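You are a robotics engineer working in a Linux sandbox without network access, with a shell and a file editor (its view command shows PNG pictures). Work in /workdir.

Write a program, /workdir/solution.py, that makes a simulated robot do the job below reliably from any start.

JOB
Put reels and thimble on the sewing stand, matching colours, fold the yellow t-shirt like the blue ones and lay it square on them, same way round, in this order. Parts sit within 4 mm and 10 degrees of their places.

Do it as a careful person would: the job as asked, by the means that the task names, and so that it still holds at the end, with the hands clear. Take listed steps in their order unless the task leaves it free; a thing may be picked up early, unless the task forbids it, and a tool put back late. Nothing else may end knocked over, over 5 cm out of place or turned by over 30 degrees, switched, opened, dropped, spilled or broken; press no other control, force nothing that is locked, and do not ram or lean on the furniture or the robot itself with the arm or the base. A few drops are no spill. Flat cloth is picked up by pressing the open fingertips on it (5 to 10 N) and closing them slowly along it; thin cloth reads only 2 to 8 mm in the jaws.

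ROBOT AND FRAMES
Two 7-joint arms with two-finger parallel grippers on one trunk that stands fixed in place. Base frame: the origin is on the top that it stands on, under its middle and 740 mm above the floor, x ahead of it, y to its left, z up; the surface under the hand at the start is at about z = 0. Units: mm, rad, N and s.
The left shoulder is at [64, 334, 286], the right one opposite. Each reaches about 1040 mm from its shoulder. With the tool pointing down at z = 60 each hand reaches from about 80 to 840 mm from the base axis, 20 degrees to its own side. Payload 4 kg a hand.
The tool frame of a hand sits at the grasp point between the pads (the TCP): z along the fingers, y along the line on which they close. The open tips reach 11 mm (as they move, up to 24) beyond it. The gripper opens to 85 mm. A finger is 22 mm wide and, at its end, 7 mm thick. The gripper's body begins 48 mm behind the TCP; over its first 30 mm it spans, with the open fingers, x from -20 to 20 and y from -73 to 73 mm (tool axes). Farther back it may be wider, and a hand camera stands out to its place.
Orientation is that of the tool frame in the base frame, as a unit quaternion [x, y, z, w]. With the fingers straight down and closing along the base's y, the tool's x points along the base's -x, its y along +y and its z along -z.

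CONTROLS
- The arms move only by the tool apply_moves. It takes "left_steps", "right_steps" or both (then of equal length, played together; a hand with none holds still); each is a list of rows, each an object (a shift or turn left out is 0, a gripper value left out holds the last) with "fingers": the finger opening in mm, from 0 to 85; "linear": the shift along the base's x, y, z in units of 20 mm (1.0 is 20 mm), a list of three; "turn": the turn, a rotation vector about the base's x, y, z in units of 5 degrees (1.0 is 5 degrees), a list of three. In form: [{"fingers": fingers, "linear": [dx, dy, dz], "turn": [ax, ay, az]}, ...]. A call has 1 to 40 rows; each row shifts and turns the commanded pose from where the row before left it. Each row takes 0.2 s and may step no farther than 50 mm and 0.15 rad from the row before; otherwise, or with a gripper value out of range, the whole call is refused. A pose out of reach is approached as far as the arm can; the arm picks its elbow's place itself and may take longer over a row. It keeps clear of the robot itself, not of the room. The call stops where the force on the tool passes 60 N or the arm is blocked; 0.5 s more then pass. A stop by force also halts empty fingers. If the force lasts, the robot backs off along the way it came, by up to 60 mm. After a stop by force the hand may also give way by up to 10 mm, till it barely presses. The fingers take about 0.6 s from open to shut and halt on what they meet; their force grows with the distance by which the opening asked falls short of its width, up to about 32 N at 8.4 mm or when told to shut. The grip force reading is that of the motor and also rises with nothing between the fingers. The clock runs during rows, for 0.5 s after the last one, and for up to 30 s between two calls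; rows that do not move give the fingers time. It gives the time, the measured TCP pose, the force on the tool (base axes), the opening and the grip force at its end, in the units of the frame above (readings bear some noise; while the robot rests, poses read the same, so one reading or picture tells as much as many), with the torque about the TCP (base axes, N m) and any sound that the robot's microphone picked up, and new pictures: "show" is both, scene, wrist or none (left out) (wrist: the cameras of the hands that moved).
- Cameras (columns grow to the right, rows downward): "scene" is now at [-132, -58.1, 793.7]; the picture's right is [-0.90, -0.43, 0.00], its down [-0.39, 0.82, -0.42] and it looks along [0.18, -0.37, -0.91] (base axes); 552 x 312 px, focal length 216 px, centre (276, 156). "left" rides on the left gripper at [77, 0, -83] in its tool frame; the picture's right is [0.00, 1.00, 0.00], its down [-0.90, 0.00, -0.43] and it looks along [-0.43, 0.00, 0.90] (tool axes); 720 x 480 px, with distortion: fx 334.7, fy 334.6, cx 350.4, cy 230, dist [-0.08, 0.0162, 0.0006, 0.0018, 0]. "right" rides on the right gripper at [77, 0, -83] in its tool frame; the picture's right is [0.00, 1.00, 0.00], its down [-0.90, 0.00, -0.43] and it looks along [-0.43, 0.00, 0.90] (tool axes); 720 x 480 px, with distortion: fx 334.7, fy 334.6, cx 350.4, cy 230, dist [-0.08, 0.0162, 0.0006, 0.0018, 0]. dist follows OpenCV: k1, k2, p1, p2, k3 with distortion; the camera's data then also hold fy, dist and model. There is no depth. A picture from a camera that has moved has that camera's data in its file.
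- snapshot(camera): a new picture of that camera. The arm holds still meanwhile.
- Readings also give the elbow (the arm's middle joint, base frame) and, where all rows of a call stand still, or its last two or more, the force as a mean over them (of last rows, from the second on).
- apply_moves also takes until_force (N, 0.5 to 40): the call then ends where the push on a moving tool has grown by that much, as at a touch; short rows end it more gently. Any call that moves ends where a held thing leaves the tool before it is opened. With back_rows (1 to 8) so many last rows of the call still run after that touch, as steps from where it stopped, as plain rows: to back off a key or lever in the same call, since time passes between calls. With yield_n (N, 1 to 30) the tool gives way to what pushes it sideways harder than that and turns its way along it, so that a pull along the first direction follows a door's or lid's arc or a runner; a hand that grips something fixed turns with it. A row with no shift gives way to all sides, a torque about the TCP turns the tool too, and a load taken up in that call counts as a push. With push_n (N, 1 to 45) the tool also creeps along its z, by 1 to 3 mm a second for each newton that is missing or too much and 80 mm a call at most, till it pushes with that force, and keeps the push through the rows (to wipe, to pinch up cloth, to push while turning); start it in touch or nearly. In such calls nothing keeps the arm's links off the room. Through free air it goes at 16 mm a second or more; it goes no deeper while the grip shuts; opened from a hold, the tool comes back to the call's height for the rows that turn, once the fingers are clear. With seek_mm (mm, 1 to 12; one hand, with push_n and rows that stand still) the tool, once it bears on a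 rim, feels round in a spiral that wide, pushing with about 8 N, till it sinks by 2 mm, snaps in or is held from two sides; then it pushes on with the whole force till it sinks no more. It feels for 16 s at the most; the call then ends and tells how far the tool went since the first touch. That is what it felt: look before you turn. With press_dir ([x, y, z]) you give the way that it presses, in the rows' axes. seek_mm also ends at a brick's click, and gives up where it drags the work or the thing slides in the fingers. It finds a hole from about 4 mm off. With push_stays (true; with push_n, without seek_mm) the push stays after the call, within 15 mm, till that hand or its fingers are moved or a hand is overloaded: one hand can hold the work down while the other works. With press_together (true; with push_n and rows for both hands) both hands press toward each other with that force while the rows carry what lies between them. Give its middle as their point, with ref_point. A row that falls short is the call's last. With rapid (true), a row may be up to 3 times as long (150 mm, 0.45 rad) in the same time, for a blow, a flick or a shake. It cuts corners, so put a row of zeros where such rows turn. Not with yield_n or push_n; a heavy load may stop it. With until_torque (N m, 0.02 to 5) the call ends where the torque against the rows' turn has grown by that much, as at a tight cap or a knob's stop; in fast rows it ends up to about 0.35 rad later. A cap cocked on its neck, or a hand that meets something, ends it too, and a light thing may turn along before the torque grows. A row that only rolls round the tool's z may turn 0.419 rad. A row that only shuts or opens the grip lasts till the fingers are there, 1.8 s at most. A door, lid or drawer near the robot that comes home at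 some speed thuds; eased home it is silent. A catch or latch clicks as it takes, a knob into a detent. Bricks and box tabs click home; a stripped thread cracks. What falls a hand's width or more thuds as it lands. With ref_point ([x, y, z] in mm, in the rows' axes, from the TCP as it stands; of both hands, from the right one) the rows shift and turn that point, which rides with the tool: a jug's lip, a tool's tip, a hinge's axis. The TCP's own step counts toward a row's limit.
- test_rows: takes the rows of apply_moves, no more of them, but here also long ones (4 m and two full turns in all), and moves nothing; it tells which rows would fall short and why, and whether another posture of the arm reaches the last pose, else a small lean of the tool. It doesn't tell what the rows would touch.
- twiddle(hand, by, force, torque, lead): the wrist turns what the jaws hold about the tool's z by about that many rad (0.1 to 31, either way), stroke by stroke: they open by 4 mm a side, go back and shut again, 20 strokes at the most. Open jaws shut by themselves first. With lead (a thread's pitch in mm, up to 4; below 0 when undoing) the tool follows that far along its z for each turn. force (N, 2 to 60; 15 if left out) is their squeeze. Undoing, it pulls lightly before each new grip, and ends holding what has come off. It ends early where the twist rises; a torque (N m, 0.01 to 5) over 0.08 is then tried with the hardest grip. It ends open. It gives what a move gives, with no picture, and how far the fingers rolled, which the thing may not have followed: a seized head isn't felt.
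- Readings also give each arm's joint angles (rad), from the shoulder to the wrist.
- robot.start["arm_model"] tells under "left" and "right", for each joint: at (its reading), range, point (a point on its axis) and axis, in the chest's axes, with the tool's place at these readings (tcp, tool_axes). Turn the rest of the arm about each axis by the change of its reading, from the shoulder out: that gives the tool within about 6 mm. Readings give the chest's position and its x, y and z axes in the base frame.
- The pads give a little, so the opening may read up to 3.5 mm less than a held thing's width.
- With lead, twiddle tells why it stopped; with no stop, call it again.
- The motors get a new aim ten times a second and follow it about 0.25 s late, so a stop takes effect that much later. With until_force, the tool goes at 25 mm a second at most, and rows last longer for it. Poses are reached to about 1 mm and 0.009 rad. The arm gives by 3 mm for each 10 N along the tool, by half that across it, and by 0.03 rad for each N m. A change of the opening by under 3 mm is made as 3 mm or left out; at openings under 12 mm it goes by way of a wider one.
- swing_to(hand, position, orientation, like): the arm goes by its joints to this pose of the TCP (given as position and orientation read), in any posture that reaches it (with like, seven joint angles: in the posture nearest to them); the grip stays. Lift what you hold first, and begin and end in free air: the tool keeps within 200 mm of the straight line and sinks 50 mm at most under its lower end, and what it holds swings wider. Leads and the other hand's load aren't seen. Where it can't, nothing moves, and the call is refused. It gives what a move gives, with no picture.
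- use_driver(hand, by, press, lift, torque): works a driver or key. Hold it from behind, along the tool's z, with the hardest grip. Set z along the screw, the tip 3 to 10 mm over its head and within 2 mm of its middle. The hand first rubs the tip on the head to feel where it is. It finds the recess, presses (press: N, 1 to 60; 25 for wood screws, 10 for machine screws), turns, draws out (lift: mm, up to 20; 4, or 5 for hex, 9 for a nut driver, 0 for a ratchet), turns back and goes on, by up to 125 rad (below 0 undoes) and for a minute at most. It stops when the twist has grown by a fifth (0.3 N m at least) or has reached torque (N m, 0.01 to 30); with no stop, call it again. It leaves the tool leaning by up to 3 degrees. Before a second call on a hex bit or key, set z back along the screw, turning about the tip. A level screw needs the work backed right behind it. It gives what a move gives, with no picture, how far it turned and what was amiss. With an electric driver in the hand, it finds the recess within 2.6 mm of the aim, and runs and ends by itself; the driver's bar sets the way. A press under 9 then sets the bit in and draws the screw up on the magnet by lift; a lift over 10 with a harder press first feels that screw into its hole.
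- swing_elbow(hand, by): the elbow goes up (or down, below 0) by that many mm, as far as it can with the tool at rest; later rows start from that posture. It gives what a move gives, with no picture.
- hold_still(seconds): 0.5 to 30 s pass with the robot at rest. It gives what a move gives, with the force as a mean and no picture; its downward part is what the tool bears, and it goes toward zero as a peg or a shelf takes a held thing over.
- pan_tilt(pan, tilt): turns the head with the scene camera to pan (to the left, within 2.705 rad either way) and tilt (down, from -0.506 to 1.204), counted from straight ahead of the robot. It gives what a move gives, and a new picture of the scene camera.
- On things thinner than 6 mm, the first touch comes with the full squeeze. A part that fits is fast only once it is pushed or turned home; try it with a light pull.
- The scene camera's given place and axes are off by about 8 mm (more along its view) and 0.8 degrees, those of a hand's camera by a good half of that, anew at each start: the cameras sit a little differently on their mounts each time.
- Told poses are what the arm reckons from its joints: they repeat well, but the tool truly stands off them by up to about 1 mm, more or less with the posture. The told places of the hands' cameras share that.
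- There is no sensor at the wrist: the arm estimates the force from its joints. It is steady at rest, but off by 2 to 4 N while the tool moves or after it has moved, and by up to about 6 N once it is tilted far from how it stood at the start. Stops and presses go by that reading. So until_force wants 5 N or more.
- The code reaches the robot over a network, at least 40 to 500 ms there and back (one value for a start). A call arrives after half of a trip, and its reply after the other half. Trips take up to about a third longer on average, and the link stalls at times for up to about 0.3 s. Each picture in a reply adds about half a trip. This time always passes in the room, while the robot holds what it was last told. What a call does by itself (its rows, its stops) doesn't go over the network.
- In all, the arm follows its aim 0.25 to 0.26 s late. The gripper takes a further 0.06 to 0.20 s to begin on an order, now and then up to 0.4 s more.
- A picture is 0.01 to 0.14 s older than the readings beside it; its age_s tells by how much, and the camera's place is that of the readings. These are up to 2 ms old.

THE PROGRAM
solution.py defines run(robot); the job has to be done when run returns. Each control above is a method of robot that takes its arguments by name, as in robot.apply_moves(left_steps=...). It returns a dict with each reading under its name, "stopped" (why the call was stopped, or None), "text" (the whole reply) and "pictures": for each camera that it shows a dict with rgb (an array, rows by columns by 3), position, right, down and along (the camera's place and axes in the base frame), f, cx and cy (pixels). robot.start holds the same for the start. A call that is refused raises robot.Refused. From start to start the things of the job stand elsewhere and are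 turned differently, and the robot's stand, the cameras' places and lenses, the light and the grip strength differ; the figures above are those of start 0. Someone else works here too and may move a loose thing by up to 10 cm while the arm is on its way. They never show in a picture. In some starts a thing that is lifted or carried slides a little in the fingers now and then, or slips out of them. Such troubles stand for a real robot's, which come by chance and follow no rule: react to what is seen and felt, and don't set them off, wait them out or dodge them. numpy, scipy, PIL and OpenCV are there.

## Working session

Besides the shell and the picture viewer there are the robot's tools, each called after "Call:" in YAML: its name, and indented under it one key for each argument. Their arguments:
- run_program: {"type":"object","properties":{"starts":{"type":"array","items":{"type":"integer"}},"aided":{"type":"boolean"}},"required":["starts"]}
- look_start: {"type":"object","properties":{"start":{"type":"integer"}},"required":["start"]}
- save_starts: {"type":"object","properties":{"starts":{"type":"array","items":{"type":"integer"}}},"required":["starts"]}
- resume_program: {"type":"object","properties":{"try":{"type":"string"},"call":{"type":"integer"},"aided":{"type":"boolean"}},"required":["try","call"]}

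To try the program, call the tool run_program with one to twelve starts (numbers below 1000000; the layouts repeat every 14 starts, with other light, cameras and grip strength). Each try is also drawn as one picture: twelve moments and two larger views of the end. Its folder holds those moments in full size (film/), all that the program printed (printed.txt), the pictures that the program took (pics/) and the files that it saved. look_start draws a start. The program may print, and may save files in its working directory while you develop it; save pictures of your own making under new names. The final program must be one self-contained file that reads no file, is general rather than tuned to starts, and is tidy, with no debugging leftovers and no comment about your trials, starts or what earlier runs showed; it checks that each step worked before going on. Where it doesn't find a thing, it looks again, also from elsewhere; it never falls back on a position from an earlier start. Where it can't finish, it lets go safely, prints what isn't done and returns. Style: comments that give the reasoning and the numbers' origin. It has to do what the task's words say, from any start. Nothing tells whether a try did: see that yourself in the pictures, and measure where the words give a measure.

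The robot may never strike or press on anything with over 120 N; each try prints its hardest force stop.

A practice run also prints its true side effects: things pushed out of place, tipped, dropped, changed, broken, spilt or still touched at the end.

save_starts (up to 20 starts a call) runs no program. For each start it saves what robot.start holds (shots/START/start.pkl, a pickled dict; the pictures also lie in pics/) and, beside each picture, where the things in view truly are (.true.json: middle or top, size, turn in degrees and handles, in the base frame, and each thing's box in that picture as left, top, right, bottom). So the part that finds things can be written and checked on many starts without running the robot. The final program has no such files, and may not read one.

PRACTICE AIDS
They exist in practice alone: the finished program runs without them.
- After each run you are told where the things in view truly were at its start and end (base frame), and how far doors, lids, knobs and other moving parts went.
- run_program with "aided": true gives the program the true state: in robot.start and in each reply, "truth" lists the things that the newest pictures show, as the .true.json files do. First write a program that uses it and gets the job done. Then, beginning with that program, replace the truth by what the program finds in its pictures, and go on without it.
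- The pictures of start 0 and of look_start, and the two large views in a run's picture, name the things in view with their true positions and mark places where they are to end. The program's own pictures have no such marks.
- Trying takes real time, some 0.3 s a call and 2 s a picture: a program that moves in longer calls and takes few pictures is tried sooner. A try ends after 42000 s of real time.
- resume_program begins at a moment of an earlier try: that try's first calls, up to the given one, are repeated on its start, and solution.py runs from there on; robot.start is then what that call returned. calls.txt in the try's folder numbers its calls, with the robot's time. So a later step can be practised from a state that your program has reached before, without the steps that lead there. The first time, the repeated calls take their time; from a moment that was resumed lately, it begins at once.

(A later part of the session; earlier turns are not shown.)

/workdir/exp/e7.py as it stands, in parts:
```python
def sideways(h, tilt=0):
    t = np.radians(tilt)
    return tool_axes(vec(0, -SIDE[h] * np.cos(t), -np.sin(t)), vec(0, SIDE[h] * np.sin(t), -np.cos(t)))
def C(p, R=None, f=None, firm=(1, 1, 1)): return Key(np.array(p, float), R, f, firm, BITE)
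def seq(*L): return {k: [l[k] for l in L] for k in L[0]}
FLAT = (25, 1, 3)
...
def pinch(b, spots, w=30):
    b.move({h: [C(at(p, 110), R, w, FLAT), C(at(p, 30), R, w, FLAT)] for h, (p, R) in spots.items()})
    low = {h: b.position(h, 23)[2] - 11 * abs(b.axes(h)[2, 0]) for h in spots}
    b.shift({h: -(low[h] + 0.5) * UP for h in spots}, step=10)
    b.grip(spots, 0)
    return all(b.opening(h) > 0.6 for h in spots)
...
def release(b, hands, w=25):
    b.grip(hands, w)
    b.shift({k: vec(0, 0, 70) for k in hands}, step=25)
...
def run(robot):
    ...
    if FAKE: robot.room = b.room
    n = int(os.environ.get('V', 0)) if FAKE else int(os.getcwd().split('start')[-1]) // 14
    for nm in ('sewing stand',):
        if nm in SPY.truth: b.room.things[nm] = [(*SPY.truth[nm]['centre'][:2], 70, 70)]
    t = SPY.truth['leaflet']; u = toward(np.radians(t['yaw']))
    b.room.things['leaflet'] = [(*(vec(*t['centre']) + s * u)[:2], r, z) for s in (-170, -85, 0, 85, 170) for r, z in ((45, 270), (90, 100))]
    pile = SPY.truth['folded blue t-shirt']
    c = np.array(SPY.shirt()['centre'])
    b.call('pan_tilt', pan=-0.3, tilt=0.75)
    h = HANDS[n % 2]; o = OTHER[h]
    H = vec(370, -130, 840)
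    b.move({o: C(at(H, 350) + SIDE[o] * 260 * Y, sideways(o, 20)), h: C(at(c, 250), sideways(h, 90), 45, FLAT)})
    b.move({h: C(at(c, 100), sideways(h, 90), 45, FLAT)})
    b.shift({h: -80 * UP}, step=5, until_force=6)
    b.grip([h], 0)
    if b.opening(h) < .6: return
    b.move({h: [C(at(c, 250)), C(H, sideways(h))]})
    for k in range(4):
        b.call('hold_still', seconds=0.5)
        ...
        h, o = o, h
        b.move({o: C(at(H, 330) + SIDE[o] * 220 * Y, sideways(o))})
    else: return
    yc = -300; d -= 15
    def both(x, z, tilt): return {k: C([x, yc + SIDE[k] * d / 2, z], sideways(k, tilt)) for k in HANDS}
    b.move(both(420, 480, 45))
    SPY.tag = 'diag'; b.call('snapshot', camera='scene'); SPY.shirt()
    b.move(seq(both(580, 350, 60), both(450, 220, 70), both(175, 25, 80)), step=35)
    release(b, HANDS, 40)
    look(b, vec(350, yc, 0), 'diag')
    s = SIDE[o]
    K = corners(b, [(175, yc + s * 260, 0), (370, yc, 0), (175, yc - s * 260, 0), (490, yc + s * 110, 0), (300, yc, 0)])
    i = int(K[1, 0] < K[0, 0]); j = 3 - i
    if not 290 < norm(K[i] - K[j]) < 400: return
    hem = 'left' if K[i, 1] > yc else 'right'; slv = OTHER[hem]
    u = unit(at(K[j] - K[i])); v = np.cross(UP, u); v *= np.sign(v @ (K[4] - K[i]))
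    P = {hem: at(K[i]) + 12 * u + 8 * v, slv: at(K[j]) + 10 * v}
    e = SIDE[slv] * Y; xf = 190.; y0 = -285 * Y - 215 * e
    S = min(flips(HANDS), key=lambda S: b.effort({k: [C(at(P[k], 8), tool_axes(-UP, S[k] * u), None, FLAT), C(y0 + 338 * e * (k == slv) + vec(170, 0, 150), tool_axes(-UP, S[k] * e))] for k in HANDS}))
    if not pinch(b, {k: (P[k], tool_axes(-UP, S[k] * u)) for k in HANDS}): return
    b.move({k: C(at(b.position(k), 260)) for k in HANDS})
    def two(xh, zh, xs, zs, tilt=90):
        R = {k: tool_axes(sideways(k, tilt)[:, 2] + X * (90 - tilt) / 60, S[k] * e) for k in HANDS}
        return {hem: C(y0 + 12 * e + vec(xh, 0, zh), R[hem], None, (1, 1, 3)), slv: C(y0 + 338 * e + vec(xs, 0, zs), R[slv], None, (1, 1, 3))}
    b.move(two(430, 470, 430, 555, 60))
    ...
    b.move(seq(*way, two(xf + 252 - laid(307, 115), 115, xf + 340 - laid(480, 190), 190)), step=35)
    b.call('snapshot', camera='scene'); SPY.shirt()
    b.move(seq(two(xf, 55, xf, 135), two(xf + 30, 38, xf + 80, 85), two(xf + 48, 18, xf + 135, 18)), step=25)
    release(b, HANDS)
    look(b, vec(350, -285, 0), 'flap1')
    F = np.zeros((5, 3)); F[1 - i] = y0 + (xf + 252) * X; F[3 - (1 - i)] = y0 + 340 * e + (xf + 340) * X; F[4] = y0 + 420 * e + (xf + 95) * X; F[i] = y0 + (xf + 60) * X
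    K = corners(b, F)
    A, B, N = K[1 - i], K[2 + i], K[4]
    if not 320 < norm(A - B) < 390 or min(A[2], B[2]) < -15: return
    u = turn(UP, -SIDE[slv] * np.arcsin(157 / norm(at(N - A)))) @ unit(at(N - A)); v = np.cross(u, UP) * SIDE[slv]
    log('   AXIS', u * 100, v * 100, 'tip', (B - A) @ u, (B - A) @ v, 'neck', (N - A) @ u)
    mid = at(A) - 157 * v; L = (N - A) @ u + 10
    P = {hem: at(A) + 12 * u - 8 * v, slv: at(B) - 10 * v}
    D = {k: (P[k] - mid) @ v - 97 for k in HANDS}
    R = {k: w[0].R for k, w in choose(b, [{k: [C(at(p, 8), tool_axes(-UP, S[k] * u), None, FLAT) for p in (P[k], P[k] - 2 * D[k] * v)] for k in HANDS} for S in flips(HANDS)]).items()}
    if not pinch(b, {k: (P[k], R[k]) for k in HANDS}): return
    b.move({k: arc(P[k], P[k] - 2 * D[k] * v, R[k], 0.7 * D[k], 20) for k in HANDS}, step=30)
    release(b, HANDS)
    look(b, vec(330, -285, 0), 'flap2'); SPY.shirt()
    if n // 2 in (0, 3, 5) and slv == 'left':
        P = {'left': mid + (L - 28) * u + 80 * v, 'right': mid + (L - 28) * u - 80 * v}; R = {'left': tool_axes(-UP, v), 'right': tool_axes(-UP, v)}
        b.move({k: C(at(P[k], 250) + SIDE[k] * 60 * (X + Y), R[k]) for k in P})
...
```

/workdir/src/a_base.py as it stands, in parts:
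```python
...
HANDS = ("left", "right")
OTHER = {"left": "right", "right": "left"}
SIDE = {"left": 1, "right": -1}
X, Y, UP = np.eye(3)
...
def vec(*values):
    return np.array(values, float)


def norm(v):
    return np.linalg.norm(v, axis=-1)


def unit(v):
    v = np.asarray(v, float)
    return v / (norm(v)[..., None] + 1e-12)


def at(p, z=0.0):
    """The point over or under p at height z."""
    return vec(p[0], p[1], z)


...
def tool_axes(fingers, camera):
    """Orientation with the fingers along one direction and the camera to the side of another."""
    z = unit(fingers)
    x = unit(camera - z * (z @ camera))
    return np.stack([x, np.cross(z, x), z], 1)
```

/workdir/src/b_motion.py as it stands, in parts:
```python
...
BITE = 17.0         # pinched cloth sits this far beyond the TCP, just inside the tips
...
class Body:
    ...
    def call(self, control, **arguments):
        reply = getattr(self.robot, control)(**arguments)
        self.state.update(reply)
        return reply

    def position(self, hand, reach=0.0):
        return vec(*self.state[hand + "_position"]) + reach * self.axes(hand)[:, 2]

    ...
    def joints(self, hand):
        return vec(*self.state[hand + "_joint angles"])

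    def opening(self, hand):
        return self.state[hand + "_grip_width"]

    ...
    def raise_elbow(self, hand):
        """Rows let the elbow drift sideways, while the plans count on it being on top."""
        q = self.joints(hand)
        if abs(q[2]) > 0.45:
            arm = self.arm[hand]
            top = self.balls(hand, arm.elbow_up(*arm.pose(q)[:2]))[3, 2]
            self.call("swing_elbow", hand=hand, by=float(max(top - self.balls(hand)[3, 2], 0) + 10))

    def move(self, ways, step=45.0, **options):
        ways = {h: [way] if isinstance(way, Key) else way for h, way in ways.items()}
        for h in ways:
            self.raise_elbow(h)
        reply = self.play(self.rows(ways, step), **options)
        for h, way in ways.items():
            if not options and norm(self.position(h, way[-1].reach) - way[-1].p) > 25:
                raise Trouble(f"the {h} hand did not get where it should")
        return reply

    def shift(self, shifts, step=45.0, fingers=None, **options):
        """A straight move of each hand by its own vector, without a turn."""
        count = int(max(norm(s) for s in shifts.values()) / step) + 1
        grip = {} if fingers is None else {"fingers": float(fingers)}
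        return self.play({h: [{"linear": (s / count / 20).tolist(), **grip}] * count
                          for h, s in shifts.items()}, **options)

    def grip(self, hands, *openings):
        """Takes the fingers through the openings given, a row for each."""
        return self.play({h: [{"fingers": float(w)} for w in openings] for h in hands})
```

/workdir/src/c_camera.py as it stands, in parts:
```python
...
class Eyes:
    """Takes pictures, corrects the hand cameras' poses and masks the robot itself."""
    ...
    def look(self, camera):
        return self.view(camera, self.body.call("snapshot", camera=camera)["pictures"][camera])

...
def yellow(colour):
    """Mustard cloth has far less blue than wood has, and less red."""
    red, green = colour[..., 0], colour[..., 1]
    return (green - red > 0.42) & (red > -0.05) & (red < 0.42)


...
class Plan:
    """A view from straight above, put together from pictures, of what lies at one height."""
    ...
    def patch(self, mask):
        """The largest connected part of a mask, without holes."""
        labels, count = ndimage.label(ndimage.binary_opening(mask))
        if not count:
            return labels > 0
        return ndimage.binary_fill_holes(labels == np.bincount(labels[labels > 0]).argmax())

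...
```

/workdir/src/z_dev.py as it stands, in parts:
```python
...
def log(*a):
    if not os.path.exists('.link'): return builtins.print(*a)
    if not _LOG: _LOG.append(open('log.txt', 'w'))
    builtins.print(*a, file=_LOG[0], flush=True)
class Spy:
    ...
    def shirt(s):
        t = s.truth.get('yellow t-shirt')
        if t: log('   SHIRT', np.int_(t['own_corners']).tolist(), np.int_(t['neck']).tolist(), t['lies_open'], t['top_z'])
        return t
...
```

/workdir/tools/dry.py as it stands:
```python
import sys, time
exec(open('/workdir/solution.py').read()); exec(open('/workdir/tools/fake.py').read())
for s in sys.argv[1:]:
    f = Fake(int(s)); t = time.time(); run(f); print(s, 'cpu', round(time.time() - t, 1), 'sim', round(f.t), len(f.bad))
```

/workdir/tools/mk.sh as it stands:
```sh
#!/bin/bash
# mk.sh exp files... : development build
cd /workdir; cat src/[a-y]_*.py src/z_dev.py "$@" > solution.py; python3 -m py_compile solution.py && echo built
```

View /workdir/pics/m.png

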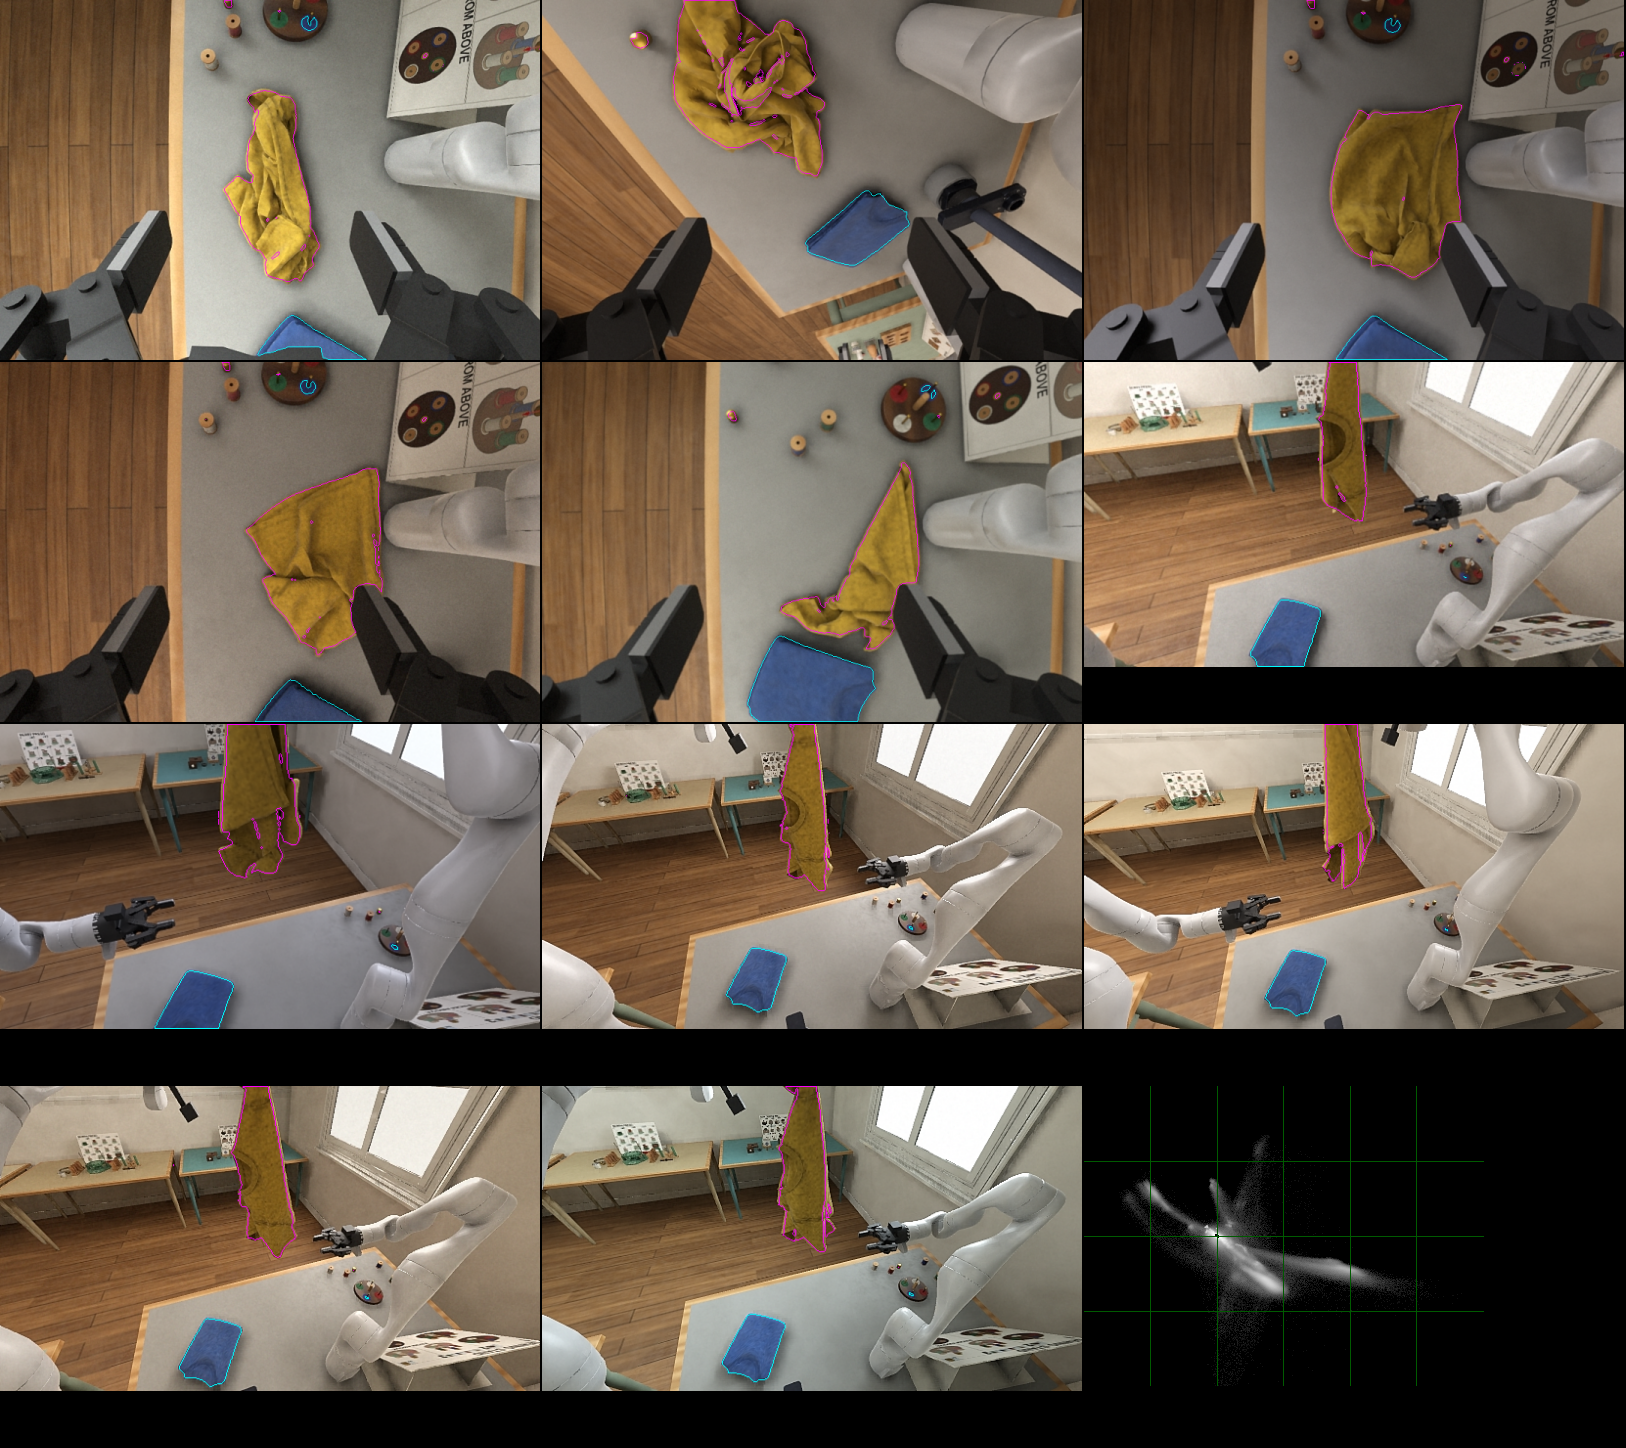

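```bash
cd /workdir && python3 - <<'E'
s=open('src/c_camera.py').read()
s=s.replace("(green - red > 0.42) & (red > -0.05) & (red < 0.42)","(green - 1.5 * red > 0.24) & (red > -0.03) & (green > 0.28)")
open('src/c_camera.py','w').write(s)
s=open('src/b_motion.py').read()
old=s[s.index("        q = self.joints(hand)\n        if abs(q[2])"):s.index("    def move(self")]
s=s.replace(old,'''        if abs(self.joints(hand)[2]) > 0.55:
            self.call("swing_elbow", hand=hand, by=150)

''')
open('src/b_motion.py','w').write(s)
s=open('exp/e7.py').read()
old=s[s.index("    H = vec(370, -130, 840)"):s.index("    release(b, HANDS, 40)")]
new='''    eyes = Eyes(b) if not FAKE else None
    b.call('pan_tilt', pan=-0.45, tilt=0.85)
    yc = -290; xc = 340; D = tool_axes(-UP, X); mid = vec(xc, yc, 0)
    b.move({o: C(at(mid, 300) + SIDE[o] * 300 * Y, D), h: C(at(c, 250), D, 45, FLAT)})
    if n % 3 == 2:
        tip = np.array(SPY.truth['yellow t-shirt']['corners'][3]); u = unit(at(tip - c)); v = np.cross(UP, u)
        if not pinch(b, {h: (tip - 8 * u, tool_axes(-UP, v * np.sign(v[0])))}): return
    else:
        b.move({h: C(at(c, 45), D, 45, FLAT)}, step=25)
        b.shift({h: -40 * UP}, step=5, until_force=6)
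        b.grip([h], 0)
    if b.opening(h) < .6: return
    for k in range(2):
        s = SIDE[h] * Y; far = 330 if k == 0 and n % 3 != 2 else 500
        b.move({h: [C(at(mid - 60 * s, far - 150), D), C(at(mid - 200 * s, far + 30), D), C(at(mid + 40 * s, far - 110), D), C(at(mid + 270 * s, 170), D)],
                o: [C(at(mid - 400 * s, 330), D, 85), C(at(mid - 450 * s, 330), D, 85), C(at(mid - 300 * s, 280), D, 85), C(at(mid - 120 * s, 200), D, 85)]})
        SPY.tag = 'trail'
        if FAKE: end = mid - 130 * s
        else:
            plan = Plan([eyes.look(o)], mid, 400); P = plan.points[plan.patch(yellow(plan.colour))]
            r = norm((P - b.position(h))[:, :2]) * ((P - b.position(h)) @ s < 0); end = P[r > r.max() - 8].mean(0); log('   END', end); SPY.shirt()
        u = unit(at(b.position(h) - end)); v = np.cross(UP, u)
        if not pinch(b, {o: (end + 5 * u, tool_axes(-UP, v * np.sign(v[0])))}): return
        if k == 0:
            b.grip([h], 60); h, o = o, h
    d = norm(b.position(h, 23) - b.position(o, 23)); log('   LENGTH', d)
    def both(x, z, tilt): return {k: C([x, yc + SIDE[k] * d / 2, z], tool_axes(sideways(k, tilt)[:, 2], X), None, (1, 1, 3)) for k in HANDS}
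    b.move(both(400, 430, 65))
    SPY.tag = 'diag'; b.call('snapshot', camera='scene'); SPY.shirt()
    b.shift({k: SIDE[k] * (560 - d) / 2 * Y for k in HANDS}, step=4, until_force=6)
    d = norm(b.position(h, BITE) - b.position(o, BITE)) - 15; log('   LENGTH', d + 15)
    b.call('snapshot', camera='scene'); SPY.shirt()
    if min(b.opening(k) for k in HANDS) < .5: return
    b.move(seq(both(580, 360, 65), both(450, 220, 70), both(175, 25, 80)), step=35)
'''
s=s.replace(old,new).replace("    b.call('pan_tilt', pan=-0.3, tilt=0.75)\n","")
old=s[s.index("    i = int(K[1, 0] < K[0, 0])"):s.index("    u = unit(at(K[j] - K[i]))")]
new='''    i = max((0, 1), key=lambda i: min(norm(K[i] - K[3 - i]), 320) + 0.5 * max(K[i, 0], K[3 - i, 0])); j = 3 - i
    if not 250 < norm(K[i] - K[j]) < 400: return
    hem = 'left' if K[i, 1] > K[j, 1] else 'right'; slv = OTHER[hem]
'''
s=s.replace(old,new)
s=s.replace("    D = {k: (P[k] - mid)","    DD = {k: (P[k] - mid)").replace("D[k]","DD[k]")
s=s.replace("if not 320 < norm(A - B) < 390","if not 280 < norm(A - B) < 390")
s=s.replace("y0 + 338 * e + vec(xs","y0 + 322 * e + vec(xs")
open('exp/e8.py','w').write(s)
E
tools/mk.sh exp/e8.py && for v in 0 1 2 5; do V=$v OMP_NUM_THREADS=1 python3 tools/dry.py 6 | grep -E "ROOM|ARMS|SHORT|JUMP|cpu|elbow| (40) t" | cut -c1-240; done
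```

```text
built
#2 run 25 t6 +5.6 r0 l:[304,-330,266] w45.0 F[0,0,0] q[1.5,1.0,0.8,0.4,-0.4,1.7,-1.1] r:[339,-592,317] w85.0 F[0,0,0] q[-1.1,0.2,-0.3,1.6,-0.0,1.4,0.8]  ['ROOM -32']
#3 raise_elbow:swing_elbow 0 t7 +1.5 r0 l:[304,-330,266] w45.0 F[0,0,0] q[1.4,1.0,0.0,0.4,0.3,1.6,-1.3]  
6 cpu 2.4 sim 129 1
#6 raise_elbow:swing_elbow 0 t13 +1.5 r0 l:[340,10,317] w85.0 F[0,0,0] q[0.8,0.3,0.0,1.5,-0.0,1.4,-0.8]  
#20 raise_elbow:swing_elbow 0 t42 +1.5 r0 r:[399,-577,446] w3.0 F[0,0,0] q[-0.9,0.5,0.0,0.9,-0.3,2.0,0.7]  
#27 pinch 14 t54 +3.4 r0 l:[471,-390,38] w30.0 F[0,0,0] q[1.5,1.6,0.6,0.4,0.6,1.1,-1.2] r:[187,-535,46] w30.0 F[0,0,0] q[-0.5,0.5,0.2,2.4,0.5,0.4,0.6]  ['ROOM -22']
#30 raise_elbow:swing_elbow 0 t58 +1.5 r0 l:[471,-390,19] w3.0 F[0,0,0] q[1.4,1.6,-0.0,0.3,1.2,1.2,-1.3]  
#53 raise_elbow:swing_elbow 0 t94 +1.5 r0 l:[425,-38,267] w85.0 F[0,0,0] q[0.8,0.5,0.0,1.3,-0.0,1.3,-0.8]  
#54 raise_elbow:swing_elbow 0 t96 +1.5 r0 r:[149,-150,265] w85.0 F[0,0,0] q[1.1,0.2,0.0,1.9,0.0,1.6,-1.1]  
#61 raise_elbow:swing_elbow 0 t108 +1.5 r0 r:[207,-489,115] w30.0 F[0,0,0] q[-0.8,0.3,0.0,2.4,0.1,0.7,0.7]  
#73 raise_elbow:swing_elbow 0 t130 +1.5 r0 l:[155,158,304] w3.0 F[0,0,0] q[1.1,0.2,0.0,1.8,0.0,1.7,1.1]  
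6 cpu 2.8 sim 137 1
#2 run 25 t6 +5.6 r0 l:[304,-330,266] w45.0 F[0,0,0] q[1.5,1.0,0.8,0.4,-0.4,1.7,-1.1] r:[339,-592,317] w85.0 F[0,0,0] q[-1.1,0.2,-0.3,1.6,-0.0,1.4,0.8]  ['ROOM -32']
#3 raise_elbow:swing_elbow 0 t7 +1.5 r0 l:[304,-330,266] w45.0 F[0,0,0] q[1.4,1.0,0.0,0.4,0.3,1.6,-1.3]  
6 cpu 2.5 sim 129 1
#6 raise_elbow:swing_elbow 0 t11 +1.5 r0 l:[340,10,317] w85.0 F[0,0,0] q[0.8,0.3,0.0,1.5,-0.0,1.4,-0.8]  
#13 raise_elbow:swing_elbow 0 t31 +1.5 r0 r:[343,-411,217] w85.0 F[0,0,0] q[-0.3,0.2,0.0,1.9,-0.0,1.2,0.3]  
#27 pinch 14 t54 +3.4 r0 l:[471,-390,38] w30.0 F[0,0,0] q[1.5,1.6,0.6,0.4,0.6,1.1,-1.2] r:[187,-535,46] w30.0 F[0,0,0] q[-0.6,0.5,0.1,2.4,0.6,0.4,0.5]  ['ROOM -22']
#30 raise_elbow:swing_elbow 0 t58 +1.5 r0 l:[471,-390,19] w3.0 F[0,0,0] q[1.4,1.6,-0.0,0.3,1.2,1.2,-1.3]  
6 cpu 1.8 sim 76 1
```

Call:
run_program:
  starts: [6,20,34,48,62,76,90,104,118,132,146,160]
  aided: true

```text
start 6: the program ran to its end; ended at 189 s after 77 calls; force stops 0; side effects: none; picture: runs/010_start6/film.png
truly, at the start (base frame, mm): sewing stand middle [286.0, -639.0, 31.0], turned -7.0 degrees; green thread reel middle [304.0, -800.0, 19.0], turned 168.0 degrees; blue thread reel middle [405.0, -803.0, 19.0], turned 98.0 degrees; red thread reel middle [409.0, -597.0, 19.0], turned 83.0 degrees; white thread reel middle [456.0, -529.0, 19.0], turned -166.0 degrees; brass thimble middle [423.0, -656.0, 12.0], turned 15.0 degrees; yellow t-shirt middle [310.0, -330.0, 33.0], its own corners (two of the hem, then the upper outer ends) [[323.0, -395.0, 2.0], [333.0, -363.0, 1.0], [273.0, -265.0, 1.0], [356.0, -399.0, 1.0]], the middle of its top edge [287.0, -381.0, 30.0], 21% lying open; leaflet middle [-24.0, -612.0, 133.0], turned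 81.0 degrees; folded blue t-shirt middle [247.0, 104.0, 31.0], turned 57.0 degrees; folded blue t-shirt middle [255.0, 106.0, 10.0], turned 55.0 degrees
truly, at the end (base frame, mm): sewing stand middle [286.0, -639.0, 31.0], turned -7.0 degrees; green thread reel middle [304.0, -800.0, 19.0], turned 168.0 degrees; blue thread reel middle [405.0, -803.0, 19.0], turned 98.0 degrees; red thread reel middle [409.0, -597.0, 19.0], turned 83.0 degrees; white thread reel middle [456.0, -529.0, 19.0], turned -166.0 degrees; brass thimble middle [423.0, -656.0, 12.0], turned 15.0 degrees; yellow t-shirt middle [250.0, 88.0, 64.0], its own corners (two of the hem, then the upper outer ends) [[147.0, 134.0, 47.0], [227.0, 143.0, 43.0], [154.0, 118.0, 68.0], [246.0, 106.0, 78.0]], the middle of its top edge [213.0, 94.0, 83.0], 21% lying open; folded blue t-shirt middle [247.0, 104.0, 31.0], turned 57.0 degrees; folded blue t-shirt middle [255.0, 106.0, 10.0], turned 55.0 degrees

start 20: the program crashed; ended at 60 s after 28 calls; force stops 0; side effects: none; picture: runs/010_start20/film.png
truly, at the start (base frame, mm): sewing stand middle [286.0, -639.0, 31.0], turned -7.0 degrees; green thread reel middle [304.0, -800.0, 19.0], turned 168.0 degrees; blue thread reel middle [405.0, -803.0, 19.0], turned 98.0 degrees; red thread reel middle [409.0, -597.0, 19.0], turned 83.0 degrees; white thread reel middle [456.0, -529.0, 19.0], turned -166.0 degrees; brass thimble middle [423.0, -656.0, 12.0], turned 15.0 degrees; yellow t-shirt middle [310.0, -330.0, 33.0], its own corners (two of the hem, then the upper outer ends) [[323.0, -395.0, 2.0], [333.0, -363.0, 1.0], [273.0, -265.0, 1.0], [356.0, -399.0, 1.0]], the middle of its top edge [287.0, -381.0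, 30.0], 21% lying open; leaflet middle [-24.0, -612.0, 133.0], turned 81.0 degrees; folded blue t-shirt middle [247.0, 104.0, 31.0], turned 57.0 degrees; folded blue t-shirt middle [255.0, 106.0, 10.0], turned 55.0 degrees
truly, at the end (base frame, mm): sewing stand middle [286.0, -639.0, 31.0], turned -7.0 degrees; green thread reel middle [304.0, -800.0, 19.0], turned 168.0 degrees; red thread reel middle [409.0, -597.0, 19.0], turned 83.0 degrees; white thread reel middle [456.0, -529.0, 19.0], turned -166.0 degrees; yellow t-shirt middle [231.0, -233.0, 6.0], its own corners (two of the hem, then the upper outer ends) [[327.0, -243.0, 6.0], [173.0, 1.0, 2.0], [399.0, -123.0, 1.0], [98.0, -426.0, 26.0]], the middle of its top edge [333.0, -367.0, 2.0], 62% lying open; leaflet middle [-24.0, -612.0, 133.0], turned 81.0 degrees; folded blue t-shirt middle [247.0, 104.0, 31.0], turned 57.0 degrees; folded blue t-shirt middle [255.0, 106.0, 10.0], turned 55.0 degrees
Traceback (most recent call last):
  File "solution.py", line 694, in run
    if not pinch(b, {k: (P[k], tool_axes(-UP, S[k] * u)) for k in HANDS}): return
           ~~~~~^^^^^^^^^^^^^^^^^^^^^^^^^^^^^^^^^^^^^^^^^^^^^^^^^^^^^^^^^
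  File "solution.py", line 616, in pinch
    b.move({h: [C(at(p, 110), R, w, FLAT), C(at(p, 30), R, w, FLAT)] for h, (p, R) in spots.items()})
    ~~~~~~^^^^^^^^^^^^^^^^^^^^^^^^^^^^^^^^^^^^^^^^^^^^^^^^^^^^^^^^^^^^^^^^^^^^^^^^^^^^^^^^^^^^^^^^^^^
  File "solution.py", line 345, in move
    raise Trouble(f"the {h} hand did not get where it should")
<run_path>.Trouble: the left hand did not get where it should

start 34: the program ran to its end; ended at 166 s after 78 calls; force stops 0; side effects: none; picture: runs/010_start34/film.png
truly, at the start (base frame, mm): sewing stand middle [286.0, -639.0, 31.0], turned -7.0 degrees; green thread reel middle [304.0, -800.0, 19.0], turned 168.0 degrees; blue thread reel middle [405.0, -803.0, 19.0], turned 98.0 degrees; red thread reel middle [408.0, -597.0, 19.0], turned 83.0 degrees; white thread reel middle [456.0, -529.0, 19.0], turned -166.0 degrees; brass thimble middle [423.0, -656.0, 12.0], turned 15.0 degrees; yellow t-shirt middle [310.0, -330.0, 33.0], its own corners (two of the hem, then the upper outer ends) [[323.0, -395.0, 2.0], [333.0, -363.0, 1.0], [273.0, -265.0, 1.0], [356.0, -399.0, 1.0]], the middle of its top edge [287.0, -382.0, 30.0], 21% lying open; leaflet middle [-24.0, -612.0, 133.0], turned 81.0 degrees; folded blue t-shirt middle [247.0, 104.0, 31.0], turned 57.0 degrees
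truly, at the end (base frame, mm): sewing stand middle [286.0, -639.0, 31.0], turned -7.0 degrees; green thread reel middle [304.0, -800.0, 19.0], turned 168.0 degrees; blue thread reel middle [405.0, -803.0, 19.0], turned 98.0 degrees; red thread reel middle [408.0, -597.0, 19.0], turned 83.0 degrees; white thread reel middle [456.0, -529.0, 19.0], turned -166.0 degrees; brass thimble middle [423.0, -656.0, 12.0], turned 15.0 degrees; yellow t-shirt middle [272.0, 111.0, 62.0], its own corners (two of the hem, then the upper outer ends) [[171.0, 150.0, 54.0], [177.0, 166.0, 57.0], [299.0, 54.0, 51.0], [265.0, 128.0, 61.0]], the middle of its top edge [158.0, 118.0, 72.0], 19% lying open; folded blue t-shirt middle [247.0, 104.0, 31.0], turned 57.0 degrees; folded blue t-shirt middle [255.0, 106.0, 10.0], turned 55.0 degrees

start 48: the program ran to its end; ended at 190 s after 79 calls; force stops 0; side effects: none; picture: runs/010_start48/film.png
truly, at the start (base frame, mm): sewing stand middle [286.0, -639.0, 31.0], turned -7.0 degrees; green thread reel middle [304.0, -800.0, 19.0], turned 168.0 degrees; blue thread reel middle [405.0, -803.0, 19.0], turned 98.0 degrees; red thread reel middle [408.0, -597.0, 19.0], turned 83.0 degrees; white thread reel middle [456.0, -529.0, 19.0], turned -166.0 degrees; brass thimble middle [423.0, -656.0, 12.0], turned 15.0 degrees; yellow t-shirt middle [310.0, -330.0, 33.0], its own corners (two of the hem, then the upper outer ends) [[323.0, -395.0, 2.0], [333.0, -363.0, 1.0], [273.0, -265.0, 1.0], [356.0, -399.0, 1.0]], the middle of its top edge [287.0, -382.0, 30.0], 21% lying open; leaflet middle [-24.0, -612.0, 133.0], turned 81.0 degrees; folded blue t-shirt middle [247.0, 104.0, 31.0], turned 57.0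 degrees; folded blue t-shirt middle [255.0, 106.0, 10.0], turned 55.0 degrees
truly, at the end (base frame, mm): sewing stand middle [286.0, -639.0, 31.0], turned -7.0 degrees; green thread reel middle [304.0, -800.0, 19.0], turned 168.0 degrees; red thread reel middle [408.0, -597.0, 19.0], turned 83.0 degrees; white thread reel middle [456.0, -529.0, 19.0], turned -166.0 degrees; brass thimble middle [423.0, -656.0, 12.0], turned 15.0 degrees; yellow t-shirt middle [264.0, 108.0, 60.0], its own corners (two of the hem, then the upper outer ends) [[205.0, 163.0, 50.0], [212.0, 154.0, 50.0], [248.0, 174.0, 75.0], [148.0, 124.0, 44.0]], the middle of its top edge [176.0, 117.0, 61.0], 21% lying open; folded blue t-shirt middle [247.0, 104.0, 31.0], turned 57.0 degrees; folded blue t-shirt middle [255.0, 106.0, 10.0], turned 55.0 degrees

start 62: the program ran to its end; ended at 102 s after 43 calls; force stops 0; side effects: none; picture: runs/010_start62/film.png
truly, at the start (base frame, mm): sewing stand middle [286.0, -639.0, 31.0], turned -7.0 degrees; green thread reel middle [304.0, -800.0, 19.0], turned 168.0 degrees; blue thread reel middle [405.0, -803.0, 19.0], turned 98.0 degrees; red thread reel middle [409.0, -597.0, 19.0], turned 83.0 degrees; white thread reel middle [456.0, -529.0, 19.0], turned -166.0 degrees; brass thimble middle [423.0, -656.0, 12.0], turned 15.0 degrees; yellow t-shirt middle [310.0, -330.0, 33.0], its own corners (two of the hem, then the upper outer ends) [[323.0, -395.0, 2.0], [333.0, -363.0, 1.0], [273.0, -265.0, 1.0], [356.0, -399.0, 1.0]], the middle of its top edge [287.0, -381.0, 30.0], 21% lying open; leaflet middle [-24.0, -612.0, 133.0], turned 81.0 degrees; folded blue t-shirt middle [247.0, 104.0, 31.0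], turned 57.0 degrees; folded blue t-shirt middle [255.0, 106.0, 10.0], turned 55.0 degrees
truly, at the end (base frame, mm): sewing stand middle [286.0, -639.0, 31.0], turned -7.0 degrees; red thread reel middle [409.0, -597.0, 19.0], turned 83.0 degrees; white thread reel middle [456.0, -529.0, 19.0], turned -166.0 degrees; yellow t-shirt middle [335.0, -286.0, 6.0], its own corners (two of the hem, then the upper outer ends) [[224.0, -69.0, 11.0], [472.0, -82.0, 10.0], [559.0, -385.0, -19.0], [119.0, -384.0, 17.0]], the middle of its top edge [354.0, -422.0, 2.0], 80% lying open; folded blue t-shirt middle [247.0, 104.0, 31.0], turned 57.0 degrees; folded blue t-shirt middle [255.0, 106.0, 10.0], turned 55.0 degrees; leaflet middle [-24.0, -612.0, 133.0], turned 81.0 degrees

start 76: the program crashed; ended at 77 s after 37 calls; force stops 0; side effects: mended tee is still touched; picture: runs/010_start76/film.png
truly, at the start (base frame, mm): sewing stand middle [286.0, -639.0, 31.0], turned -7.0 degrees; green thread reel middle [304.0, -800.0, 19.0], turned 168.0 degrees; blue thread reel middle [405.0, -803.0, 19.0], turned 98.0 degrees; red thread reel middle [409.0, -597.0, 19.0], turned 83.0 degrees; white thread reel middle [456.0, -529.0, 19.0], turned -166.0 degrees; brass thimble middle [423.0, -656.0, 12.0], turned 15.0 degrees; yellow t-shirt middle [310.0, -330.0, 33.0], its own corners (two of the hem, then the upper outer ends) [[323.0, -395.0, 2.0], [333.0, -363.0, 1.0], [273.0, -265.0, 1.0], [356.0, -399.0, 1.0]], the middle of its top edge [287.0, -381.0, 30.0], 21% lying open; leaflet middle [-24.0, -612.0, 133.0], turned 81.0 degrees; folded blue t-shirt middle [247.0, 104.0, 31.0], turned 57.0 degrees; folded blue t-shirt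 middle [255.0, 106.0, 10.0], turned 55.0 degrees
truly, at the end (base frame, mm): sewing stand middle [286.0, -639.0, 31.0], turned -7.0 degrees; red thread reel middle [409.0, -597.0, 19.0], turned 83.0 degrees; white thread reel middle [456.0, -529.0, 19.0], turned -166.0 degrees; yellow t-shirt middle [550.0, -25.0, 53.0], its own corners (two of the hem, then the upper outer ends) [[534.0, -89.0, 14.0], [528.0, -72.0, 310.0], [573.0, -127.0, -7.0], [598.0, 189.0, -86.0]], the middle of its top edge [579.0, -65.0, -115.0], 20% lying open; folded blue t-shirt middle [247.0, 104.0, 31.0], turned 57.0 degrees
Traceback (most recent call last):
  File "solution.py", line 704, in run
    b.move(seq(*way, two(215, 14, 130, 14)), step=35)
    ~~~~~~^^^^^^^^^^^^^^^^^^^^^^^^^^^^^^^^^^^^^^^^^^^
  File "solution.py", line 342, in move
    reply = self.play(self.rows(ways, step), **options)
  File "solution.py", line 329, in play
    raise Trouble(reply["stopped"])
<run_path>.Trouble: stopped in row 11 (right hand): the held thing left the tool; the commanded pose is now the measured one

start 90: the program ran to its end; ended at 204 s after 77 calls; force stops 0; side effects: none; picture: runs/010_start90/film.png
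truly, at the start (base frame, mm): sewing stand middle [286.0, -639.0, 31.0], turned -7.0 degrees; green thread reel middle [304.0, -800.0, 19.0], turned 168.0 degrees; blue thread reel middle [405.0, -803.0, 19.0], turned 98.0 degrees; red thread reel middle [408.0, -597.0, 19.0], turned 83.0 degrees; white thread reel middle [456.0, -529.0, 19.0], turned -166.0 degrees; brass thimble middle [423.0, -656.0, 12.0], turned 15.0 degrees; yellow t-shirt middle [310.0, -330.0, 33.0], its own corners (two of the hem, then the upper outer ends) [[323.0, -395.0, 2.0], [333.0, -363.0, 1.0], [273.0, -265.0, 1.0], [356.0, -399.0, 1.0]], the middle of its top edge [287.0, -382.0, 30.0], 21% lying open; leaflet middle [-24.0, -612.0, 133.0], turned 81.0 degrees; folded blue t-shirt middle [247.0, 104.0, 31.0], turned 57.0 degrees; folded blue t-shirt middle [255.0, 106.0, 10.0], turned 55.0 degrees
truly, at the end (base frame, mm): sewing stand middle [286.0, -639.0, 31.0], turned -7.0 degrees; green thread reel middle [304.0, -800.0, 19.0], turned 168.0 degrees; blue thread reel middle [405.0, -803.0, 19.0], turned 98.0 degrees; red thread reel middle [408.0, -597.0, 19.0], turned 83.0 degrees; white thread reel middle [456.0, -529.0, 19.0], turned -166.0 degrees; brass thimble middle [423.0, -656.0, 12.0], turned 15.0 degrees; yellow t-shirt middle [222.0, 130.0, 64.0], its own corners (two of the hem, then the upper outer ends) [[311.0, 55.0, 43.0], [319.0, 69.0, 43.0], [168.0, 135.0, 100.0], [211.0, 178.0, 97.0]], the middle of its top edge [223.0, 127.0, 52.0], 25% lying open; folded blue t-shirt middle [250.0, 97.0, 31.0], turned 53.0 degrees; folded blue t-shirt middle [268.0, 124.0, 10.0], turned 54.0 degrees

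start 104: the program ran to its end; ended at 94 s after 43 calls; force stops 0; side effects: none; picture: runs/010_start104/film.png
truly, at the start (base frame, mm): sewing stand middle [286.0, -639.0, 31.0], turned -7.0 degrees; green thread reel middle [304.0, -800.0, 19.0], turned 168.0 degrees; blue thread reel middle [405.0, -803.0, 19.0], turned 98.0 degrees; red thread reel middle [408.0, -597.0, 19.0], turned 83.0 degrees; white thread reel middle [456.0, -529.0, 19.0], turned -166.0 degrees; brass thimble middle [423.0, -656.0, 12.0], turned 15.0 degrees; yellow t-shirt middle [310.0, -330.0, 33.0], its own corners (two of the hem, then the upper outer ends) [[323.0, -395.0, 2.0], [333.0, -363.0, 1.0], [273.0, -265.0, 1.0], [356.0, -399.0, 1.0]], the middle of its top edge [287.0, -382.0, 30.0], 21% lying open; leaflet middle [-24.0, -612.0, 133.0], turned 81.0 degrees; folded blue t-shirt middle [247.0, 104.0, 31.0], turned 57.0 degrees; folded blue t-shirt middle [255.0, 106.0, 10.0], turned 55.0 degrees
truly, at the end (base frame, mm): sewing stand middle [286.0, -639.0, 31.0], turned -7.0 degrees; red thread reel middle [408.0, -597.0, 19.0], turned 83.0 degrees; white thread reel middle [456.0, -529.0, 19.0], turned -166.0 degrees; yellow t-shirt middle [284.0, -261.0, 10.0], its own corners (two of the hem, then the upper outer ends) [[310.0, -187.0, 2.0], [249.0, -70.0, 2.0], [330.0, -385.0, 15.0], [501.0, -329.0, 3.0]], the middle of its top edge [262.0, -416.0, 2.0], 52% lying open; folded blue t-shirt middle [247.0, 104.0, 31.0], turned 57.0 degrees; folded blue t-shirt middle [255.0, 106.0, 10.0], turned 55.0 degrees

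start 118: the program ran to its end; ended at 169 s after 78 calls; force stops 0; side effects: none; picture: runs/010_start118/film.png
truly, at the start (base frame, mm): sewing stand middle [286.0, -639.0, 31.0], turned -7.0 degrees; green thread reel middle [304.0, -800.0, 19.0], turned 168.0 degrees; blue thread reel middle [405.0, -803.0, 19.0], turned 98.0 degrees; red thread reel middle [408.0, -597.0, 19.0], turned 83.0 degrees; white thread reel middle [456.0, -529.0, 19.0], turned -166.0 degrees; brass thimble middle [423.0, -656.0, 12.0], turned 15.0 degrees; yellow t-shirt middle [310.0, -330.0, 33.0], its own corners (two of the hem, then the upper outer ends) [[323.0, -395.0, 2.0], [333.0, -363.0, 1.0], [273.0, -265.0, 1.0], [356.0, -399.0, 1.0]], the middle of its top edge [287.0, -382.0, 30.0], 21% lying open; leaflet middle [-24.0, -612.0, 133.0], turned 81.0 degrees; folded blue t-shirt middle [247.0, 104.0, 31.0], turned 57.0 degrees; folded blue t-shirt middle [255.0, 106.0, 10.0], turned 55.0 degrees
truly, at the end (base frame, mm): sewing stand middle [286.0, -639.0, 31.0], turned -7.0 degrees; red thread reel middle [408.0, -597.0, 19.0], turned 83.0 degrees; white thread reel middle [456.0, -529.0, 19.0], turned -166.0 degrees; brass thimble middle [423.0, -656.0, 12.0], turned 15.0 degrees; yellow t-shirt middle [250.0, 117.0, 62.0], its own corners (two of the hem, then the upper outer ends) [[252.0, 19.0, 43.0], [170.0, 178.0, 43.0], [214.0, 123.0, 75.0], [156.0, 112.0, 47.0]], the middle of its top edge [220.0, 53.0, 85.0], 19% lying open; folded blue t-shirt middle [247.0, 104.0, 31.0], turned 57.0 degrees; folded blue t-shirt middle [255.0, 106.0, 10.0], turned 55.0 degrees

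start 132: the program ran to its end; ended at 162 s after 76 calls; force stops 0; side effects: none; picture: runs/010_start132/film.png
truly, at the start (base frame, mm): sewing stand middle [286.0, -639.0, 31.0], turned -7.0 degrees; green thread reel middle [304.0, -800.0, 19.0], turned 168.0 degrees; blue thread reel middle [405.0, -803.0, 19.0], turned 98.0 degrees; red thread reel middle [409.0, -597.0, 19.0], turned 83.0 degrees; white thread reel middle [456.0, -529.0, 19.0], turned -166.0 degrees; brass thimble middle [423.0, -656.0, 12.0], turned 15.0 degrees; yellow t-shirt middle [310.0, -330.0, 33.0], its own corners (two of the hem, then the upper outer ends) [[323.0, -395.0, 2.0], [333.0, -363.0, 1.0], [273.0, -265.0, 1.0], [356.0, -399.0, 1.0]], the middle of its top edge [287.0, -381.0, 30.0], 21% lying open; leaflet middle [-24.0, -612.0, 133.0], turned 81.0 degrees; folded blue t-shirt middle [247.0, 104.0, 31.0], turned 57.0 degrees; folded blue t-shirt middle [255.0, 106.0, 10.0], turned 55.0 degrees
truly, at the end (base frame, mm): sewing stand middle [286.0, -639.0, 31.0], turned -7.0 degrees; green thread reel middle [304.0, -800.0, 19.0], turned 168.0 degrees; blue thread reel middle [405.0, -803.0, 19.0], turned 98.0 degrees; red thread reel middle [409.0, -597.0, 19.0], turned 83.0 degrees; white thread reel middle [456.0, -529.0, 19.0], turned -166.0 degrees; brass thimble middle [423.0, -656.0, 12.0], turned 15.0 degrees; yellow t-shirt middle [206.0, 144.0, 62.0], its own corners (two of the hem, then the upper outer ends) [[202.0, 59.0, 43.0], [193.0, 158.0, 45.0], [175.0, 215.0, 62.0], [129.0, 147.0, 1.0]], the middle of its top edge [178.0, 101.0, 100.0], 18% lying open; folded blue t-shirt middle [247.0, 104.0, 31.0], turned 57.0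 degrees; folded blue t-shirt middle [255.0, 106.0, 10.0], turned 55.0 degrees

start 146: the program ran to its end; ended at 94 s after 42 calls; force stops 0; side effects: none; picture: runs/010_start146/film.png
truly, at the start (base frame, mm): sewing stand middle [286.0, -639.0, 31.0], turned -7.0 degrees; green thread reel middle [304.0, -800.0, 19.0], turned 168.0 degrees; blue thread reel middle [405.0, -803.0, 19.0], turned 98.0 degrees; red thread reel middle [408.0, -597.0, 19.0], turned 83.0 degrees; white thread reel middle [456.0, -529.0, 19.0], turned -166.0 degrees; brass thimble middle [423.0, -656.0, 12.0], turned 15.0 degrees; yellow t-shirt middle [310.0, -330.0, 33.0], its own corners (two of the hem, then the upper outer ends) [[323.0, -395.0, 2.0], [333.0, -363.0, 1.0], [273.0, -265.0, 1.0], [356.0, -399.0, 1.0]], the middle of its top edge [287.0, -382.0, 30.0], 21% lying open; leaflet middle [-24.0, -612.0, 133.0], turned 81.0 degrees; folded blue t-shirt middle [247.0, 104.0, 31.0], turned 57.0 degrees; folded blue t-shirt middle [255.0, 106.0, 10.0], turned 55.0 degrees
truly, at the end (base frame, mm): sewing stand middle [286.0, -639.0, 31.0], turned -7.0 degrees; red thread reel middle [408.0, -597.0, 19.0], turned 83.0 degrees; white thread reel middle [456.0, -529.0, 19.0], turned -166.0 degrees; yellow t-shirt middle [242.0, -198.0, 13.0], its own corners (two of the hem, then the upper outer ends) [[433.0, -72.0, 10.0], [237.0, -76.0, 10.0], [328.0, -391.0, 8.0], [251.0, -44.0, 5.0]], the middle of its top edge [253.0, -279.0, 5.0], 36% lying open; folded blue t-shirt middle [247.0, 104.0, 31.0], turned 57.0 degrees; folded blue t-shirt middle [255.0, 106.0, 10.0], turned 55.0 degrees

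start 160: the program ran to its end; ended at 176 s after 76 calls; force stops 0; side effects: none; picture: runs/010_start160/film.png
truly, at the start (base frame, mm): sewing stand middle [286.0, -639.0, 31.0], turned -7.0 degrees; green thread reel middle [304.0, -800.0, 19.0], turned 168.0 degrees; blue thread reel middle [405.0, -803.0, 19.0], turned 98.0 degrees; red thread reel middle [408.0, -597.0, 19.0], turned 83.0 degrees; white thread reel middle [456.0, -529.0, 19.0], turned -166.0 degrees; brass thimble middle [423.0, -656.0, 12.0], turned 15.0 degrees; yellow t-shirt middle [310.0, -330.0, 33.0], its own corners (two of the hem, then the upper outer ends) [[323.0, -395.0, 2.0], [333.0, -363.0, 1.0], [273.0, -265.0, 1.0], [356.0, -399.0, 1.0]], the middle of its top edge [287.0, -382.0, 30.0], 21% lying open; leaflet middle [-24.0, -612.0, 133.0], turned 81.0 degrees; folded blue t-shirt middle [247.0, 104.0, 31.0], turned 57.0 degrees
truly, at the end (base frame, mm): sewing stand middle [286.0, -639.0, 31.0], turned -7.0 degrees; green thread reel middle [304.0, -800.0, 19.0], turned 168.0 degrees; blue thread reel middle [405.0, -803.0, 19.0], turned 98.0 degrees; red thread reel middle [408.0, -597.0, 19.0], turned 83.0 degrees; white thread reel middle [456.0, -529.0, 19.0], turned -166.0 degrees; brass thimble middle [423.0, -656.0, 12.0], turned 15.0 degrees; yellow t-shirt middle [249.0, 122.0, 62.0], its own corners (two of the hem, then the upper outer ends) [[200.0, 105.0, 43.0], [182.0, 148.0, 58.0], [216.0, 163.0, 47.0], [298.0, 63.0, 61.0]], the middle of its top edge [163.0, 172.0, 49.0], 21% lying open; folded blue t-shirt middle [247.0, 104.0, 31.0], turned 57.0 degrees; folded blue t-shirt middle [255.0, 106.0, 10.0], turned 55.0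 degrees
```

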